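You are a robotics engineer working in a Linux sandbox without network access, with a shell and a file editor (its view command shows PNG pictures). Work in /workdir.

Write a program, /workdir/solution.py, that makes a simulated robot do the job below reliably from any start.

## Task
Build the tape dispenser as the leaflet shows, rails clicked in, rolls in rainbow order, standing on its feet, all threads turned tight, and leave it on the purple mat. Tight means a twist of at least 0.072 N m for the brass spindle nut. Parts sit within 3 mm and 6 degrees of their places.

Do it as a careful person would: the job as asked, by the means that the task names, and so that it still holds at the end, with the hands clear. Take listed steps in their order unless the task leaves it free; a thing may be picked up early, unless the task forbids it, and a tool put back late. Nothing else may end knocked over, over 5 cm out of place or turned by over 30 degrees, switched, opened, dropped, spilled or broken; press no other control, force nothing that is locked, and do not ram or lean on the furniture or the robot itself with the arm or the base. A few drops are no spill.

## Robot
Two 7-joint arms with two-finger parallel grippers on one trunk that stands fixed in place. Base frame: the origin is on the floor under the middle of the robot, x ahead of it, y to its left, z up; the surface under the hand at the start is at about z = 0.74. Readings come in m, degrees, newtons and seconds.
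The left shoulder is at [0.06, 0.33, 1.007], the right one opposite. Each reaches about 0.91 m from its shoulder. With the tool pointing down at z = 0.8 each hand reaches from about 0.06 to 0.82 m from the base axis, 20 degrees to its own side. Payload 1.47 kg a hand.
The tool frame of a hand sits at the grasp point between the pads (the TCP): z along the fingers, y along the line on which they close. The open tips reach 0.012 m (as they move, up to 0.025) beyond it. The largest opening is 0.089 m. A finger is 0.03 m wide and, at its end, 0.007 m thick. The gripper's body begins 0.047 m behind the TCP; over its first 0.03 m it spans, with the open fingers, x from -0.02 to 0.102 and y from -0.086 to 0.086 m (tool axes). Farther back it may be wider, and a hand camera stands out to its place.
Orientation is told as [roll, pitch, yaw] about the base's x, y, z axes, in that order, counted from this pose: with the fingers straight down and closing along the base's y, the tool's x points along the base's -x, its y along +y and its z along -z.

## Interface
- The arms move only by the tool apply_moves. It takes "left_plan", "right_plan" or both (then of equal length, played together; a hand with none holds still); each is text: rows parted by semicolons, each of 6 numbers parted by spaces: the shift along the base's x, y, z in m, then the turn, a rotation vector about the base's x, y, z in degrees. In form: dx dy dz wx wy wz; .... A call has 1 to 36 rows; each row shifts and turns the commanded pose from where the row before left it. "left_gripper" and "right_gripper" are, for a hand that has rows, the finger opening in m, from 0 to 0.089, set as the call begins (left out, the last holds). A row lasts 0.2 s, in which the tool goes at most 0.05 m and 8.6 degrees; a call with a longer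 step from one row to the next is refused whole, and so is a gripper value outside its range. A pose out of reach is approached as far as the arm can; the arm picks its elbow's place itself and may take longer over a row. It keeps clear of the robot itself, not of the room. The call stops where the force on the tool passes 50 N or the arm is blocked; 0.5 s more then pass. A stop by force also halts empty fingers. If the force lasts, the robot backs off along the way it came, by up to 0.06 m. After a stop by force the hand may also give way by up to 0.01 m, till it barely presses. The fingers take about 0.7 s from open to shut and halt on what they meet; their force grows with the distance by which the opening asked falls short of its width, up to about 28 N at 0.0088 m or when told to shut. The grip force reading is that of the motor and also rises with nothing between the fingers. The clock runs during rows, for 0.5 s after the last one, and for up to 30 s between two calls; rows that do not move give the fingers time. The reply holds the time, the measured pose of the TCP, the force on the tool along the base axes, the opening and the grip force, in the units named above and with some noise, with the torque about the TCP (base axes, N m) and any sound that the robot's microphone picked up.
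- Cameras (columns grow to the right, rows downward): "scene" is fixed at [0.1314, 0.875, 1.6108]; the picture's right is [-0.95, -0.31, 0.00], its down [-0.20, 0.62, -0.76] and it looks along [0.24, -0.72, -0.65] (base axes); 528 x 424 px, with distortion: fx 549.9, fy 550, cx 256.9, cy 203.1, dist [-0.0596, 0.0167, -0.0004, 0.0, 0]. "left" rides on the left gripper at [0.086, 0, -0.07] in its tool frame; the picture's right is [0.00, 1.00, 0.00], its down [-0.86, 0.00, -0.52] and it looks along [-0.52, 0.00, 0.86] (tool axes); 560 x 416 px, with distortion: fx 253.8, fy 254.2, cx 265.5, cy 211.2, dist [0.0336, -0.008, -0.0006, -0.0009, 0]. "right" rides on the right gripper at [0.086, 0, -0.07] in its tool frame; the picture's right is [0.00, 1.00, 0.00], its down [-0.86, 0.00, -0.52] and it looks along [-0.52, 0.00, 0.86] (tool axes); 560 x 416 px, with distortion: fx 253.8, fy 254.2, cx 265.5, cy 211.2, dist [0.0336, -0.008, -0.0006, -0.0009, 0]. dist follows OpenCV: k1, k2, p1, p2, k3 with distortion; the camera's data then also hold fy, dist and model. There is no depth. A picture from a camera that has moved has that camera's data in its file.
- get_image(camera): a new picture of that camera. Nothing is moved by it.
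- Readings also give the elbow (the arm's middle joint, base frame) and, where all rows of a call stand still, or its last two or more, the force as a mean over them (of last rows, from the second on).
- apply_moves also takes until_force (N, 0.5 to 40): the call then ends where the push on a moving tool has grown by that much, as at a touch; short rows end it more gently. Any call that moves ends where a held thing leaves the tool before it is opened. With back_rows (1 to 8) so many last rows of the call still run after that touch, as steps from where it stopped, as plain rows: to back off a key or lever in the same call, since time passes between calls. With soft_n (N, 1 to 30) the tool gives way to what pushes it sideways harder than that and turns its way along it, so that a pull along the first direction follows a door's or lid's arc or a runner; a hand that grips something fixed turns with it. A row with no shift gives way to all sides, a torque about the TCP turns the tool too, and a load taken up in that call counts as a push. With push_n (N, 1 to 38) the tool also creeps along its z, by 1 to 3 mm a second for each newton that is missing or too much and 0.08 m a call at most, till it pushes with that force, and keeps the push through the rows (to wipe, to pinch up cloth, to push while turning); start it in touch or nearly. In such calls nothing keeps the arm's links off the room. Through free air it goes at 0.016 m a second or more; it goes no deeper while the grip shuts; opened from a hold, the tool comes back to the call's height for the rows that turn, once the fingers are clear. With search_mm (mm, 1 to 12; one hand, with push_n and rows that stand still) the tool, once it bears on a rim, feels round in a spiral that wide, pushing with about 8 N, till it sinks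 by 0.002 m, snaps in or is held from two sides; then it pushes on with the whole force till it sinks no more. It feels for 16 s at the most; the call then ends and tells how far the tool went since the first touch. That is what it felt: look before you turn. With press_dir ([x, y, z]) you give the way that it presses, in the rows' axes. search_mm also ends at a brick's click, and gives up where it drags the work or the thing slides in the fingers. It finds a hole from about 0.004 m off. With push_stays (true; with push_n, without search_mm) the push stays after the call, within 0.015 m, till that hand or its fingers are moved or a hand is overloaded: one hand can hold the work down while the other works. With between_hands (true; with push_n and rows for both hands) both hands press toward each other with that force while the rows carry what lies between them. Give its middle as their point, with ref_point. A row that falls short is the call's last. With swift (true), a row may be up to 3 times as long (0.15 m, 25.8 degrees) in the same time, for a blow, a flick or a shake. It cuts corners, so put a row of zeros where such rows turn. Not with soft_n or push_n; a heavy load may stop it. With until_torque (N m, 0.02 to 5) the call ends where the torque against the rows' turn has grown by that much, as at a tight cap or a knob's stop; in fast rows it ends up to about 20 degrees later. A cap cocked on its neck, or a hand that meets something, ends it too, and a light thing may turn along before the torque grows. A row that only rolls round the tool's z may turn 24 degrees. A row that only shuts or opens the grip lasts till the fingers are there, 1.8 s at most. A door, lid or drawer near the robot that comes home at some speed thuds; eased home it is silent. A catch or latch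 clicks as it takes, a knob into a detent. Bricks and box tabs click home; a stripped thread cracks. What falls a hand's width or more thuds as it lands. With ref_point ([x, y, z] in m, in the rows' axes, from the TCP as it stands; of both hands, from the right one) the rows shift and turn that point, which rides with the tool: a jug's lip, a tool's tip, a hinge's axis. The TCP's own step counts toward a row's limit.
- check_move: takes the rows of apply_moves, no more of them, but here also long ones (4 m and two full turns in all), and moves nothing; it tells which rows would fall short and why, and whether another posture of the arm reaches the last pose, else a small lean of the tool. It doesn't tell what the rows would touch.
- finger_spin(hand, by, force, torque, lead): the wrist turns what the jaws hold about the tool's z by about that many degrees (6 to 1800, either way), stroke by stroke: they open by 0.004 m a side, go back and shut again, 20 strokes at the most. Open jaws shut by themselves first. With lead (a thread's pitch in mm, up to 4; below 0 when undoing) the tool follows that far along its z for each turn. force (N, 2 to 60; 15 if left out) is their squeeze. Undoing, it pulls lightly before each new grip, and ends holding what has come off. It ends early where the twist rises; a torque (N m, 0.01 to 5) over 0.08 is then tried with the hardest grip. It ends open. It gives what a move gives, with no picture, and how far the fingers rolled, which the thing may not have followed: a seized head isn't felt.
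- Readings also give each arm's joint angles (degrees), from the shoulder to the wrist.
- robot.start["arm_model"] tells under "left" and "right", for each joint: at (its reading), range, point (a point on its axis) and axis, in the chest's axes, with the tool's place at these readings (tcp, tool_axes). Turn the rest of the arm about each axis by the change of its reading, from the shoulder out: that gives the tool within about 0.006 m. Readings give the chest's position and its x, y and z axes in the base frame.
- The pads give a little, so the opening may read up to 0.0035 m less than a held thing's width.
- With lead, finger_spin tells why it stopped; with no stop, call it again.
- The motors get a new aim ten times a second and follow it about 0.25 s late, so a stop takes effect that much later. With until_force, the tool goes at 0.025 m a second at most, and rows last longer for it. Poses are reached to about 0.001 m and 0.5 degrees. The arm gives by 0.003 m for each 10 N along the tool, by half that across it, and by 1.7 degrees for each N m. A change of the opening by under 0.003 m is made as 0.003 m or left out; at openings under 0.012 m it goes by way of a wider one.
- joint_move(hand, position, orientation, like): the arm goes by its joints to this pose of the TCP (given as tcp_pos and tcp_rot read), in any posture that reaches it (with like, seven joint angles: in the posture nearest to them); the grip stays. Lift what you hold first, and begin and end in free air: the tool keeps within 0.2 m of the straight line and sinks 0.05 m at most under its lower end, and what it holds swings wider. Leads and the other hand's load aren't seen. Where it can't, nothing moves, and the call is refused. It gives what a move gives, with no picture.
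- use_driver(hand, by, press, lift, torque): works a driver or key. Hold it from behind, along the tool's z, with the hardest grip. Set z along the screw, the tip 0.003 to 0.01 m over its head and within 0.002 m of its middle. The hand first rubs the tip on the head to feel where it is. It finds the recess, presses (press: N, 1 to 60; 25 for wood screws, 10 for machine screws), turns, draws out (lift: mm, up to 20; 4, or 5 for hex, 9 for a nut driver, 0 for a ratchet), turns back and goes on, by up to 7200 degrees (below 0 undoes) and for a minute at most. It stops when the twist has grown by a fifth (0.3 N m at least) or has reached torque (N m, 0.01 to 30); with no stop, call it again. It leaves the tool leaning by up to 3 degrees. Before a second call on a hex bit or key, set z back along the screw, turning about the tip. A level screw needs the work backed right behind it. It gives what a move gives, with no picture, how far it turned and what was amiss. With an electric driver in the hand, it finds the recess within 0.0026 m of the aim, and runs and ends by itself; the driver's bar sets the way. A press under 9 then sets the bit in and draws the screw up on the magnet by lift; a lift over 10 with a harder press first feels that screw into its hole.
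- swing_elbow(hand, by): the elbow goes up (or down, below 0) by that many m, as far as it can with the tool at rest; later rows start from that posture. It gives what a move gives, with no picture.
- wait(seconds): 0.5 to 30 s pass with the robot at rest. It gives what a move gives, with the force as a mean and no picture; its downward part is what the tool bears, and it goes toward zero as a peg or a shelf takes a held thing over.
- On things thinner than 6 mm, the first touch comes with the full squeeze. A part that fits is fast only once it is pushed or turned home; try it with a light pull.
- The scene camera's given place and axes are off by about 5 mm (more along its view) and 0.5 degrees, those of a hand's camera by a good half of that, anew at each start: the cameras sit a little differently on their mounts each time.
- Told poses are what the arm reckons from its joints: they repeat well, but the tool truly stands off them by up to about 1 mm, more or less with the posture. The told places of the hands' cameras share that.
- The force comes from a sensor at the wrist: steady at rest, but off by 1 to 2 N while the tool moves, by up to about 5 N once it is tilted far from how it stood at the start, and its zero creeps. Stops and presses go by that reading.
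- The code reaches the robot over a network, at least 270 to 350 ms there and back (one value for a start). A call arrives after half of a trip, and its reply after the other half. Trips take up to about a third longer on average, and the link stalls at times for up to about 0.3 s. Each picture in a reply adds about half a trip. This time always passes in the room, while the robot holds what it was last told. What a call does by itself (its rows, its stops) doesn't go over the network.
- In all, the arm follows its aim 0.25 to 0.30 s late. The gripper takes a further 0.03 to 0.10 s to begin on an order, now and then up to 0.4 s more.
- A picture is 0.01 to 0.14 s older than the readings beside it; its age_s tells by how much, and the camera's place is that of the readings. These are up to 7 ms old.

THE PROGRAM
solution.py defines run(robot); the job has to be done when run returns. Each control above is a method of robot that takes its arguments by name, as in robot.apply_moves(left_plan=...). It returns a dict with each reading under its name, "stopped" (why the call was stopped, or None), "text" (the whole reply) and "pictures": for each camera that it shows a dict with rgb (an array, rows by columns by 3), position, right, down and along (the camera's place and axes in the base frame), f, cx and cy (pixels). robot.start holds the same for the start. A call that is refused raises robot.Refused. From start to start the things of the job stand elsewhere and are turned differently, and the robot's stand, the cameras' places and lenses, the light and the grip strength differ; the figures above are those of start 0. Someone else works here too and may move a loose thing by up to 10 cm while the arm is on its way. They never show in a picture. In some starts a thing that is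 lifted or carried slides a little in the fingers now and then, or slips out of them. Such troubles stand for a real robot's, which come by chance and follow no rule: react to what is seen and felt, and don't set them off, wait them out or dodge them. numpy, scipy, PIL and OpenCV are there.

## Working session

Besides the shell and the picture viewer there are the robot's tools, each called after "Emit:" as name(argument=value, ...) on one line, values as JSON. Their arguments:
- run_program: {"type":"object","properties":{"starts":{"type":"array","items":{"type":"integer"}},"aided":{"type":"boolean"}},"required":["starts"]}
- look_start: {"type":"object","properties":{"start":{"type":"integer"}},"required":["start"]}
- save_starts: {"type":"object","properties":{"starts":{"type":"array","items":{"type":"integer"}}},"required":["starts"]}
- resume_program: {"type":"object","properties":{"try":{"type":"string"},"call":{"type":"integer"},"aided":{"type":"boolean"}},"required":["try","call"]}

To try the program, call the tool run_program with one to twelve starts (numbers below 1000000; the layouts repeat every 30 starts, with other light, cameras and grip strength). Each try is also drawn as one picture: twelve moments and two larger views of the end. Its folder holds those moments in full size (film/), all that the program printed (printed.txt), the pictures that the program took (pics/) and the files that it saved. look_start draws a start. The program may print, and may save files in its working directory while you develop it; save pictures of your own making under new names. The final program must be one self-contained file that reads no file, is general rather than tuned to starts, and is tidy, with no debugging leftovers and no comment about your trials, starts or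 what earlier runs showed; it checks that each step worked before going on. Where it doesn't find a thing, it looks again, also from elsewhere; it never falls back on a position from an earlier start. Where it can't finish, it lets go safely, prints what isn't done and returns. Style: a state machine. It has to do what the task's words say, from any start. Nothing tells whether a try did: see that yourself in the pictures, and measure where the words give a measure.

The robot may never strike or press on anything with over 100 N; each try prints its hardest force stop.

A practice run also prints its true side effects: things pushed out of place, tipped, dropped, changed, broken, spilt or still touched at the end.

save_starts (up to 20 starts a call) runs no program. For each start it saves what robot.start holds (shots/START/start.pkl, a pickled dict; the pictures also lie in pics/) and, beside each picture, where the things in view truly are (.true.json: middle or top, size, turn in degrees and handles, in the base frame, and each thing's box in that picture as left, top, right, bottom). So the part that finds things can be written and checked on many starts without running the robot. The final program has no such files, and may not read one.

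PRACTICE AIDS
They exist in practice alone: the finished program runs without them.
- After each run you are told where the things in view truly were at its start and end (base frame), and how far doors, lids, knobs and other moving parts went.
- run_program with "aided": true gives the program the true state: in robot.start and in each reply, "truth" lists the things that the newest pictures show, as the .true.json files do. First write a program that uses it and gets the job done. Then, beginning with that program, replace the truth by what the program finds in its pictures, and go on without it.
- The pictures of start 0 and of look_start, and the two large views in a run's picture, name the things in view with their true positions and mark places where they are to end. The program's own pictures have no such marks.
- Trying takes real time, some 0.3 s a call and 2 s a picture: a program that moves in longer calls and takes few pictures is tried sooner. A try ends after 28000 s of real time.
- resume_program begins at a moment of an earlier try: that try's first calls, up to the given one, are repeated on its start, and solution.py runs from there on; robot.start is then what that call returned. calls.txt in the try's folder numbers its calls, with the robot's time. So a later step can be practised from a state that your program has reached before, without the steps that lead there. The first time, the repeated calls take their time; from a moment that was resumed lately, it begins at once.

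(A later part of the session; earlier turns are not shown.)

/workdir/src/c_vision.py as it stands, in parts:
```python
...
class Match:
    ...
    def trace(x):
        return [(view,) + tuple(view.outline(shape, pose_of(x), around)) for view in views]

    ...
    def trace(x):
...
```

```bash
cd /workdir; cat > dev/tr.sh <<'E'
#!/bin/bash
# tr.sh RUN : trace without the plain moves
grep -E '^(#|==|   )|LOOK|stopped|heard|REFUSED|\[.*\] [a-z]' /workdir/runs/$1*/trace.txt | sed -E 's/ q \[[^]]*\]//; s/stopped in row ([0-9]+) \((left|right) hand\): the force on the tool changed by as much as was asked.*/STOP-F \1/' | cut -c1-${2:-210}
E
chmod +x dev/tr.sh; dev/tr.sh 013; tail -5 runs/013_start0/trace.txt | cut -c1-250
```

```text
== WAKE after call 0 t0 cpu 0
   calibrate 0.99 241 [ 1.1  2.1 -5.1] [-0.11  0.1   0.05]
   calibrate 0.98 236 [ 1.4 -0.4 -7.4] [-0.    0.05 -0.03]
1 t4 joint l 1 {} [0.3295, 0.4624, 1.0298] [0.3, 0.1, -179.8] F [-0.3, 0.3, 0.1] T [-0.04, -0.04, -0.01] w 0.0888 0.1  
2 t5 apply l 2 {} [0.3298, 0.4621, 1.0003] [0.2, 0.1, -179.9] F [-0.4, 0.1, 0.5] T [-0.01, -0.07, 0.0] w 0.0888 0.1  
3 t8 joint r 1 {} [0.3304, -0.4624, 1.0302] [0.0, 0.2, -180.0] F [0.0, 0.2, 0.0] T [-0.03, 0.01, 0.0] w 0.0888 0.0  
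4 t10 apply r 2 {} [0.3296, -0.4618, 0.9999] [0.0, 0.2, -179.8] F [-0.1, -0.1, 0.2] T [0.01, 0.0, 0.0] w 0.0888 0.0  
== SURVEY after call 4 t10 cpu 1
5 t13 apply l 14 {'left_gripper': 0.089} [0.5007, 0.1195, 1.0201] [-0.1, 17.0, 179.8] F [-0.5, 0.0, 0.3] T [0.01, -0.05, 0.0] w 0.0888 0.0  
6 LOOK left None 
   spot frame True [ 0.433  -0.1744  0.752 ] err [-1.1 -1.6 -0.5] yaw 2.0/2.6 tilt 0/0.0 z [0.752, 0.893]
   spot orange roll True [0.4675 0.1016 0.752 ] err [-2.5 -0.6 -0.5] yaw 182.0/0.2 tilt 0/0.0 z [0.752, 0.767]
   spot yellow roll True [0.383  0.0984 0.752 ] err [-3.  -0.4 -0.5] yaw 182.0/0.3 tilt 0/0.0 z [0.752, 0.767]
   spot green roll True [ 0.4732 -0.038   0.752 ] err [-2.2 -1.  -0.5] yaw 182.0/4.0 tilt 0/0.0 z [0.752, 0.767]
   spot teal roll True [0.4703 0.0318 0.752 ] err [-2.3 -0.8 -0.5] yaw 182.0/-1.5 tilt 0/0.0 z [0.752, 0.767]
   spot blue roll True [0.3802 0.1684 0.752 ] err [-3.2 -1.4 -0.5] yaw 182.0/2.2 tilt 0/0.0 z [0.752, 0.767]
   spot purple roll True [0.4649 0.1714 0.752 ] err [-2.9 -0.4 -0.5] yaw 182.0/1.9 tilt 0/0.0 z [0.752, 0.767]
7 t18 apply l 14 {} [0.3296, 0.4616, 1.0001] [-0.1, 0.1, -180.0] F [-0.2, 0.1, 0.0] T [0.0, -0.03, 0.0] w 0.0888 0.1  
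8 t21 apply r 10 {'right_gripper': 0.089} [0.501, -0.2997, 1.0201] [0.0, 17.1, -179.8] F [-0.1, 0.2, 0.0] T [-0.03, 0.0, -0.01] w 0.0888 0.0  
9 LOOK right None 
   spot rail block True [ 0.5128 -0.4212  0.752 ] (unseen)
   spot red roll True [ 0.3871 -0.041   0.752 ] err [-1.1 -1.  -0.5] yaw 182.0/-1.8 tilt 0/0.0 z [0.752, 0.767]
   spot end plate True [ 0.3906 -0.3562  0.752 ] err [-1.7 -0.8  0. ] yaw 2.0/2.1 tilt 0/0.0 z [0.752, 0.764]
   spot black roll True [0.3843 0.0288 0.752 ] err [-1.3 -0.8 -0.5] yaw 182.0/2.0 tilt 0/0.0 z [0.752, 0.767]
10 t24 apply r 9 {'right_gripper': 0.089} [0.4202, -0.52, 1.0204] [0.0, 17.1, -179.8] F [-0.1, 0.1, 0.0] T [0.0, -0.02, 0.0] w 0.0888 0.1  
11 LOOK right None 
12 t27 apply r 7 {} [0.3303, -0.4619, 1.0002] [0.0, 0.0, -180.0] F [-0.2, -0.1, 0.1] T [0.0, -0.02, 0.0] w 0.0888 0.1  
13 t29 apply l 8 {'left_gripper': 0.089} [0.4194, 0.3298, 1.02] [0.2, 17.0, 179.8] F [-0.7, -0.1, 0.2] T [0.02, -0.09, 0.01] w 0.0888 0.0  
14 LOOK left None 
15 t32 apply l 8 {} [0.3299, 0.4624, 1.0003] [0.2, -0.2, 179.8] F [-0.3, 0.1, -0.2] T [-0.01, -0.04, 0.0] w 0.0888 0.0  
16 t36 apply r 16 {'right_gripper': 0.089} [0.5612, -0.0793, 1.0196] [-0.1, 17.0, 180.0] F [-0.2, -0.2, -0.1] T [0.04, -0.03, 0.02] w 0.0888 0.2  
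17 LOOK right None 
   spot nut True [ 0.4054 -0.475   0.752 ] err [-1.5 -2.   0. ] yaw 182.0/0.7 tilt 0/0.0 z [0.752, 0.766]
== MOVE_FRAME after call 17 t36 cpu 2
18 t40 apply r 9 {'right_gripper': 0.045} [0.4339, -0.174, 0.9347] [0.0, 0.0, 167.8] F [-0.2, -0.2, 0.3] T [0.02, -0.03, 0.01] w 0.0449 0.1  
19 LOOK right None 
   measure frame True 0.94 210 moved [-0.8 -0.9  0. ] -0.2 err [-0.3 -0.8 -0.5] yaw 2.0/2.4 tilt 0/0.0 z [0.752, 0.893]
20 t42 apply r 2 {} [0.4324, -0.1748, 0.9023] [0.0, -0.1, 167.3] F [0.2, 0.0, 0.2] T [0.0, 0.03, 0.01] w 0.0449 0.0  
21 t44 apply r 7 {'until_force': 8} [0.4329, -0.1745, 0.8663] [0.0, -0.1, 167.3] F [0.0, 0.2, -0.1] T [-0.05, 0.01, 0.0] w 0.0449 0.1  
22 t46 apply r 4 {'right_gripper': 0.0} [0.4328, -0.1746, 0.8664] [0.0, -0.1, 167.3] F [0.0, 0.0, 0.0] T [-0.02, 0.0, 0.0] w 0.0228 28.1  
23 t47 apply r 2 {} [0.4327, -0.1747, 0.8763] [0.0, -0.1, 167.3] F [-0.2, 0.1, -0.8] T [-0.02, -0.03, 0.0] w 0.0228 27.4  
24 t51 apply r 14 {} [0.3816, -0.1691, 0.8843] [0.0, -0.1, -112.6] F [0.1, -0.1, -0.9] T [0.0, 0.02, 0.0] w 0.0228 27.3  
25 LOOK right frame err [-0.4 -1.1  0.6] yaw 82.0/82.5 tilt 1/0.0 z [0.77, 0.912]
   gauge frame 0.87 248 [-0.8  0.  -0.6] [-0.5  0.2  0.3] err [-0.3 -0.3 -0. ] yaw 82.0/82.2 tilt 1/0.6 z [0.77, 0.912]
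26 t53 apply r 3 {} [0.3814, -0.168, 0.8716] [-0.4, -0.4, -112.1] F [0.0, -0.2, -0.6] T [0.01, 0.0, 0.0] w 0.0228 27.9  
27 t55 apply r 7 {'until_force': 4} [0.3816, -0.1683, 0.8663] [-0.4, -0.4, -112.1] F [-0.3, -0.4, 0.1] T [0.05, -0.01, 0.01] w 0.0228 28.2 STOP-F 7
28 t57 apply r 4 {'right_gripper': 0.045} [0.3816, -0.1684, 0.8663] [-0.4, -0.4, -112.1] F [-0.1, -0.1, 0.0] T [0.01, -0.03, 0.0] w 0.0449 0.0  
== FETCH after call 28 t57 cpu 2
29 t62 apply r 21 {'right_gripper': 0.089} [0.3823, -0.1698, 0.9371] [0.0, 0.0, 116.4] F [-0.4, -0.3, -0.1] T [0.03, -0.06, 0.0] w 0.0883 0.1  
30 LOOK right None 
   measure frame True 0.94 216 moved [ 0.6 -1.   0. ] -0.1 err [-0.7  0.1 -0.5] yaw 83.0/82.6 tilt 0/0.0 z [0.752, 0.893]
31 t68 apply r 25 {'right_gripper': 0.089} [0.3818, -0.1704, 0.9368] [0.2, 0.1, -63.5] F [-0.3, 0.0, 0.2] T [-0.01, -0.04, 0.01] w 0.0883 0.2  
32 LOOK right None 
   measure frame True 0.95 181 moved [-1.6  1.2  0. ] 0.2 err [ 0.9 -1.  -0.5] yaw 83.0/82.8 tilt 0/0.0 z [0.752, 0.893]
   calibrate 0.93 875 [ 0.8 -0.9 -7.1] [-0.25  0.28 -0.06]
33 t74 apply r 18 {'right_gripper': 0.03} [0.5127, -0.3923, 0.9353] [0.0, 0.2, -177.7] F [0.0, -0.1, 0.2] T [0.01, 0.0, 0.0] w 0.0295 0.1  
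34 LOOK right None 
   measure rail block True 1.00 117 moved [-1.2 -1.2  0. ] -0.0 (unseen)
35 t75 apply r 2 {} [0.5118, -0.3934, 0.9022] [0.0, 0.2, -177.7] F [-0.2, 0.1, 0.4] T [-0.03, -0.02, 0.0] w 0.0295 0.1  
36 t78 apply r 7 {'until_force': 8} [0.5106, -0.3937, 0.867] [-0.1, 0.1, -177.7] F [-0.2, 0.1, -0.1] T [-0.03, -0.03, 0.01] w 0.0295 0.1  
37 t80 apply r 4 {'right_gripper': 0.0} [0.5107, -0.3938, 0.8674] [0.0, 0.2, -177.7] F [0.1, -0.2, 0.1] T [-0.02, 0.0, 0.01] w 0.012 27.7  
38 t81 apply r 2 {} [0.511, -0.3934, 0.8773] [0.0, 0.2, -177.7] F [0.0, -0.1, -0.6] T [-0.02, 0.0, -0.01] w 0.012 27.8  
== FIT after call 38 t81 cpu 3
39 t86 apply r 19 {} [0.4005, -0.1374, 0.8916] [0.0, 0.3, -127.3] F [-0.5, 0.0, 0.1] T [-0.02, -0.07, -0.01] w 0.012 28.1  
40 LOOK right first rail err [ 0.6 -0.3 -0.2] yaw 233.0/52.6 tilt 0/0.1 z [0.78, 0.906]
   gauge first rail 0.98 87 [-0.2 -0.   0. ] [-0.2 -0.4 -0. ] err [ 0.7  0.2 -0.2] yaw 233.0/52.6 tilt 0/0.4 z [0.78, 0.906]
   measure frame True 0.99 143 moved [-0.1 -0.1  0. ] 0.1 err [ 0.2 -0.4 -0.3] yaw 83.0/82.8 tilt 0/0.0 z [0.752, 0.893]
41 t87 apply r 1 {} [0.4, -0.1376, 0.8832] [-0.3, 0.6, -126.8] F [-0.3, 0.0, -0.3] T [-0.01, -0.06, 0.0] w 0.012 27.8  
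42 t88 apply r 2 {} [0.401, -0.1377, 0.8786] [-0.3, 0.6, -126.9] F [-0.1, -0.3, -0.2] T [0.03, -0.02, 0.0] w 0.012 28.0  
43 t90 apply r 2 {} [0.4002, -0.1391, 0.8788] [-0.3, 0.6, -126.9] F [-0.1, 0.3, -0.4] T [-0.06, -0.02, 0.0] w 0.012 27.6  
44 t92 apply r 8 {'until_force': 4} [0.4006, -0.139, 0.8729] [-0.3, 0.6, -126.9] F [-0.3, -0.3, -0.4] T [0.01, -0.03, 0.0] w 0.012 27.9 STOP-F 7
45 t93 apply r 2 {} [0.4006, -0.1391, 0.8785] [-0.3, 0.7, -126.9] F [-0.2, 0.1, -0.3] T [-0.03, -0.04, -0.01] w 0.012 28.1  
46 t94 apply r 2 {} [0.4016, -0.1386, 0.8784] [-0.3, 0.7, -126.9] F [0.1, 0.1, -0.3] T [-0.02, 0.01, 0.0] w 0.012 28.0  
47 t96 apply r 8 {'until_force': 4} [0.4012, -0.1385, 0.8733] [-0.3, 0.6, -126.9] F [-0.3, 0.0, -0.1] T [-0.07, 0.01, 0.0] w 0.012 28.4 STOP-F 6
48 t97 apply r 1 {} [0.4015, -0.1386, 0.8789] [-0.3, 0.7, -126.9] F [-0.2, 0.2, -0.1] T [-0.03, -0.04, 0.0] w 0.012 28.0  
49 t99 apply r 2 {} [0.3988, -0.1383, 0.8785] [-0.3, 0.6, -126.9] F [-0.1, -0.1, -0.3] T [0.02, -0.01, 0.0] w 0.012 28.1  
50 t100 apply r 2 {} [0.3992, -0.1395, 0.8784] [-0.3, 0.7, -126.9] F [0.0, 0.0, -0.1] T [-0.01, -0.01, -0.01] w 0.012 28.3  
51 t102 apply r 8 {'until_force': 4} [0.3989, -0.1392, 0.8687] [-0.3, 0.6, -126.9] F [0.0, 0.1, 0.2] T [-0.02, 0.0, 0.0] w 0.012 28.0 STOP-F 8
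52 t104 apply r 4 {} [0.4008, -0.138, 0.8683] [-0.3, 0.7, -126.9] F [-2.1, -1.0, 11.4] T [0.0, 0.08, 0.0] w 0.012 27.6  
53 t105 apply r 2 {} [0.4013, -0.1374, 0.8681] [-0.2, 0.9, -126.9] F [-1.1, -0.7, 14.4] T [-0.01, 0.18, -0.01] w 0.012 28.1  
54 t106 apply r 2 {} [0.4013, -0.1379, 0.8676] [-0.2, 1.1, -126.8] F [-2.9, -1.4, 16.7] T [0.1, 0.13, 0.01] w 0.012 28.0  ['heard: snap']
55 t108 apply r 3 {} [0.3986, -0.1391, 0.8673] [-0.3, 0.8, -126.9] F [0.5, 0.1, 0.3] T [0.01, -0.08, -0.01] w 0.012 27.6  
56 t110 apply r 4 {'right_gripper': 0.02} [0.3986, -0.139, 0.8673] [-0.3, 0.8, -126.9] F [0.1, 0.0, 0.3] T [-0.01, 0.01, 0.0] w 0.0204 0.0  
# The first rail is on.
== FETCH after call 56 t110 cpu 3
57 t117 apply r 33 {'right_gripper': 0.03} [0.5115, -0.4498, 0.935] [0.1, 0.0, 2.4] F [-0.3, 0.0, -0.2] T [-0.01, -0.05, -0.01] w 0.0295 0.1  
58 LOOK right None 
   measure rail block True 0.99 135 moved [-0.1 -0.2  0. ] 0.2 (unseen)
59 t119 apply r 2 {} [0.5117, -0.45, 0.9018] [0.1, 0.0, 2.4] F [0.1, -0.5, 0.1] T [0.07, 0.0, -0.02] w 0.0295 0.0  
60 t121 apply r 7 {'until_force': 8} [0.5114, -0.4494, 0.8672] [0.1, 0.0, 2.4] F [0.1, -0.2, 0.0] T [0.01, 0.0, 0.0] w 0.0295 0.1  
61 t124 apply r 4 {'right_gripper': 0.0} [0.5113, -0.4495, 0.8671] [0.1, 0.0, 2.4] F [0.0, 0.1, -0.1] T [-0.05, -0.02, 0.0] w 0.012 27.8  
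62 t125 apply r 2 {} [0.5115, -0.4493, 0.8776] [0.1, 0.0, 2.4] F [0.1, -0.3, -0.5] T [0.01, 0.01, -0.01] w 0.012 28.3  
== FIT after call 62 t125 cpu 3
63 t129 apply r 18 {} [0.3906, -0.2055, 0.891] [0.2, 0.1, 102.7] F [0.0, 0.0, -0.3] T [-0.01, -0.01, -0.01] w 0.012 27.6  
64 LOOK right second rail err [0.6 0.4 0.1] yaw -77.0/102.8 tilt 0/0.1 z [0.78, 0.906]
   gauge second rail 0.97 88 [0.1 0.  0. ] [ 0.1 -0.2  0. ] err [0.6 0.4 0.1] yaw -77.0/102.8 tilt 0/0.1 z [0.78, 0.906]
   measure frame True 1.00 125 moved [-1.8  0.2  0. ] 0.7 err [ 1.1 -0.6 -0.3] yaw 83.0/83.5 tilt 0/0.0 z [0.752, 0.893]
65 t131 apply r 1 {} [0.3888, -0.205, 0.8838] [0.2, 0.1, 103.7] F [0.0, 0.1, -0.2] T [-0.02, 0.0, 0.0] w 0.012 28.2  
66 t132 apply r 2 {} [0.3894, -0.2048, 0.878] [0.2, 0.1, 103.7] F [0.0, 0.1, -0.1] T [-0.04, -0.02, 0.0] w 0.012 27.8  
67 t133 apply r 2 {} [0.3897, -0.2058, 0.8779] [0.1, 0.1, 103.7] F [-0.1, 0.3, -0.4] T [-0.06, -0.04, 0.0] w 0.012 27.8  
68 t136 apply r 8 {'until_force': 4} [0.39, -0.2056, 0.8683] [0.1, 0.2, 103.7] F [-0.1, 0.2, 0.1] T [-0.04, -0.04, 0.0] w 0.012 27.8 STOP-F 8
69 t138 apply r 4 {} [0.3918, -0.2048, 0.8681] [0.2, 0.2, 103.6] F [-2.2, -1.1, 11.9] T [-0.1, 0.23, 0.0] w 0.012 27.8  
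70 t139 apply r 2 {} [0.3923, -0.2047, 0.868] [0.1, 0.2, 103.6] F [-2.8, -1.5, 15.8] T [-0.07, 0.29, 0.0] w 0.012 27.8  
71 t140 apply r 2 {} [0.3929, -0.2042, 0.8678] [0.2, 0.2, 103.6] F [-3.9, -1.3, 17.7] T [-0.14, 0.29, 0.0] w 0.012 27.7  
72 t141 apply r 2 {} [0.3924, -0.2049, 0.8665] [0.1, 0.2, 103.6] F [-4.7, -2.4, 20.6] T [-0.12, 0.35, 0.01] w 0.012 27.9  ['heard: snap']
73 t143 apply r 3 {} [0.3902, -0.2058, 0.8664] [0.0, 0.1, 103.6] F [0.2, -0.3, 0.8] T [0.05, 0.0, -0.01] w 0.012 27.5  
74 t145 apply r 4 {'right_gripper': 0.02} [0.3903, -0.2058, 0.8664] [0.1, 0.1, 103.6] F [0.1, -0.2, -0.1] T [0.02, 0.01, -0.01] w 0.0204 0.0  
# The second rail is on.
== FETCH after call 74 t145 cpu 3
75 t151 apply r 27 {'right_gripper': 0.054} [0.3876, -0.0395, 0.935] [0.1, -0.1, -75.2] F [-0.1, -0.7, 0.2] T [0.09, -0.03, -0.01] w 0.0535 0.0  
76 LOOK right None 
   measure red roll True 0.85 105 moved [-1.2 -1.3  0. ] -1.5 err [ 0.1  0.4 -0.5] yaw 182.0/-3.3 tilt 0/0.0 z [0.752, 0.767]
77 t153 apply r 5 {} [0.386, -0.041, 0.8146] [0.1, -0.1, -75.2] F [0.0, 0.0, 0.2] T [-0.02, 0.0, -0.01] w 0.0535 0.1  
78 LOOK right None 
   measure red roll True 0.82 169 moved [-0.2  0.   0. ] -0.4 err [ 0.2  0.3 -0.5] yaw 182.0/-3.7 tilt 0/0.0 z [0.752, 0.767]
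79 t155 apply r 1 {} [0.3861, -0.041, 0.8146] [0.1, -0.1, -75.2] F [0.0, 0.1, -0.1] T [-0.04, -0.01, -0.01] w 0.0535 0.0  
80 t157 apply r 7 {'until_force': 8} [0.3859, -0.041, 0.7792] [0.1, -0.1, -75.2] F [-0.1, 0.1, 0.2] T [-0.02, -0.03, 0.01] w 0.0535 0.0  
81 t159 apply r 4 {'right_gripper': 0.0} [0.3868, -0.041, 0.7788] [0.1, -0.1, -75.2] F [0.3, 0.2, 0.1] T [-0.04, 0.04, 0.0] w 0.0389 27.9  
82 t160 apply r 2 {} [0.3866, -0.0411, 0.7889] [0.1, -0.1, -75.2] F [0.0, 0.1, -0.2] T [-0.02, -0.01, -0.01] w 0.0389 27.8  
== FIT after call 82 t160 cpu 4
83 t164 apply r 14 {} [0.3776, -0.1826, 0.9358] [0.3, -0.3, -97.8] F [0.2, 0.3, 0.0] T [-0.07, 0.02, 0.0] w 0.0389 27.7  
84 LOOK right red roll err [ 0.4 -0.3 -0.5] yaw 158.0/-26.3 tilt 0/0.3 z [0.909, 0.924]
   gauge red roll 0.87 154 [ 0.2  0.  -0.3] [0.  0.2 0. ] err [ 0.4 -0.5 -0.8] yaw 158.0/-26.3 tilt 0/0.2 z [0.909, 0.924]
   measure frame True 0.90 262 moved [-0.6 -0.6  0. ] -0.1 err [-0.3  0.  -0.3] yaw 83.0/83.4 tilt 0/0.0 z [0.752, 0.893]
85 t166 apply r 1 {} [0.3791, -0.1681, 0.9273] [0.2, -0.3, -97.8] F [-0.3, 0.2, 0.0] T [-0.05, -0.07, 0.0] w 0.0389 28.0  
86 t167 apply r 3 {} [0.378, -0.1685, 0.9043] [0.2, -0.3, -97.8] F [0.0, 0.0, 0.1] T [-0.03, -0.01, 0.0] w 0.0389 28.4  
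87 t168 apply r 2 {} [0.3794, -0.1694, 0.9045] [0.3, -0.3, -97.8] F [-0.2, -0.1, 0.0] T [-0.01, -0.04, -0.01] w 0.0389 27.3  
88 t170 apply r 2 {} [0.3785, -0.1694, 0.9045] [0.3, -0.3, -97.8] F [0.0, 0.3, 0.3] T [-0.07, -0.02, -0.01] w 0.0389 27.5  
89 t173 apply r 14 {'until_force': 5} [0.3784, -0.1699, 0.8497] [0.2, -0.3, -97.8] F [0.1, 0.0, 0.0] T [-0.02, 0.0, -0.01] w 0.0389 28.2  
90 t175 apply r 4 {'right_gripper': 0.048} [0.3783, -0.1699, 0.8498] [0.2, -0.3, -97.8] F [0.1, 0.0, 0.2] T [-0.02, 0.01, -0.01] w 0.048 0.1  
91 t177 apply r 6 {} [0.3784, -0.1688, 0.9465] [0.3, -0.3, -97.8] F [-0.2, -0.1, -0.1] T [0.0, -0.04, 0.0] w 0.048 0.0  
92 LOOK right None 
   measure frame True 0.91 279 moved [0.3 0.4 0. ] -0.1 err [-0.7 -0.4 -0.3] yaw 83.0/83.3 tilt 0/0.0 z [0.752, 0.893]
# The red roll is on.
== FETCH after call 92 t177 cpu 4
93 t181 apply r 12 {'right_gripper': 0.054} [0.4678, 0.1026, 0.9352] [0.2, 0.1, -75.0] F [0.3, 0.2, -0.1] T [-0.06, 0.03, 0.0] w 0.054 0.0  
94 LOOK right None 
   measure orange roll True 0.79 106 moved [-2. -0.  0.] -0.9 err [-0.5 -0.6 -0.5] yaw 182.0/-0.7 tilt 0/0.0 z [0.752, 0.767]
95 t184 apply r 5 {} [0.4652, 0.1021, 0.814] [0.1, 0.1, -75.0] F [0.3, 0.1, 0.3] T [-0.02, 0.04, 0.0] w 0.054 0.0  
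96 LOOK right None 
   measure orange roll False 0.16 173 moved [0.7 4.6 0. ] 1.5 err [ 53.8 -30.2  -0.5] yaw 183.0/0.8 tilt 0/0.0 z [0.752, 0.767]
   LOSE orange roll
# Setback: the orange roll is not where it was.
== RECOVER after call 96 t184 cpu 4
96 LOOK right None 
   measure orange roll False 0.16 173 moved [0.7 4.6 0. ] 1.5 err [ 53.8 -30.2  -0.5] yaw 183.0/0.8 tilt 0/0.0 z [0.752, 0.767]
   LOSE orange roll
# Setback: the orange roll is not where it was.
== RECOVER after call 96 t184 cpu 4
```

```bash
cd /workdir && ls && wc -l src/*.py dev/*.py && cat build.sh dev/tr.sh
```

```text
build.sh
dev
old
pics
runs
shots
solution.py
src
start0
tab.py
   106 src/a_geometry.py
   161 src/b_shapes.py
   269 src/c_vision.py
    64 src/d_search.py
   190 src/e_arm.py
    93 src/f_parts.py
    98 src/g_table.py
   144 src/h_hands.py
   337 src/i_steps.py
    16 dev/_state.py
    40 dev/cam.py
    22 dev/dv.py
    25 dev/e1.py
    28 dev/e2.py
    33 dev/e3.py
    31 dev/e4.py
    29 dev/e5.py
    30 dev/e6.py
    33 dev/e7.py
    18 dev/e8.py
    33 dev/fit.py
   105 dev/geo_fit.py
    78 dev/kin.py
    32 dev/lib0.py
    41 dev/lib1.py
    33 dev/mkstate.py
     1 dev/model0.py
    48 dev/pv.py
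    93 dev/trace.py
  2231 total
#!/bin/bash
# build.sh [dev [extra files]] : concatenates src into solution.py
cd /workdir
python - "$@" <<'P'
import glob,sys
s="\n\n\n".join(open(f).read().strip("\n") for f in sorted(glob.glob("src/[a-z]_*.py")))+"\n"
if sys.argv[1:]:
    s+=open("dev/trace.py").read()
    for f in sys.argv[2:]: s+="\n"+open(f).read()
open("solution.py","w").write(s)
compile(s,"solution.py","exec")
P
#!/bin/bash
# tr.sh RUN : trace without the plain moves
grep -E '^(#|==|   )|LOOK|stopped|heard|REFUSED|\[.*\] [a-z]' /workdir/runs/$1*/trace.txt | sed -E 's/ q \[[^]]*\]//; s/stopped in row ([0-9]+) \((left|right) hand\): the force on the tool changed by as much as was asked.*/STOP-F \1/' | cut -c1-${2:-210}
```

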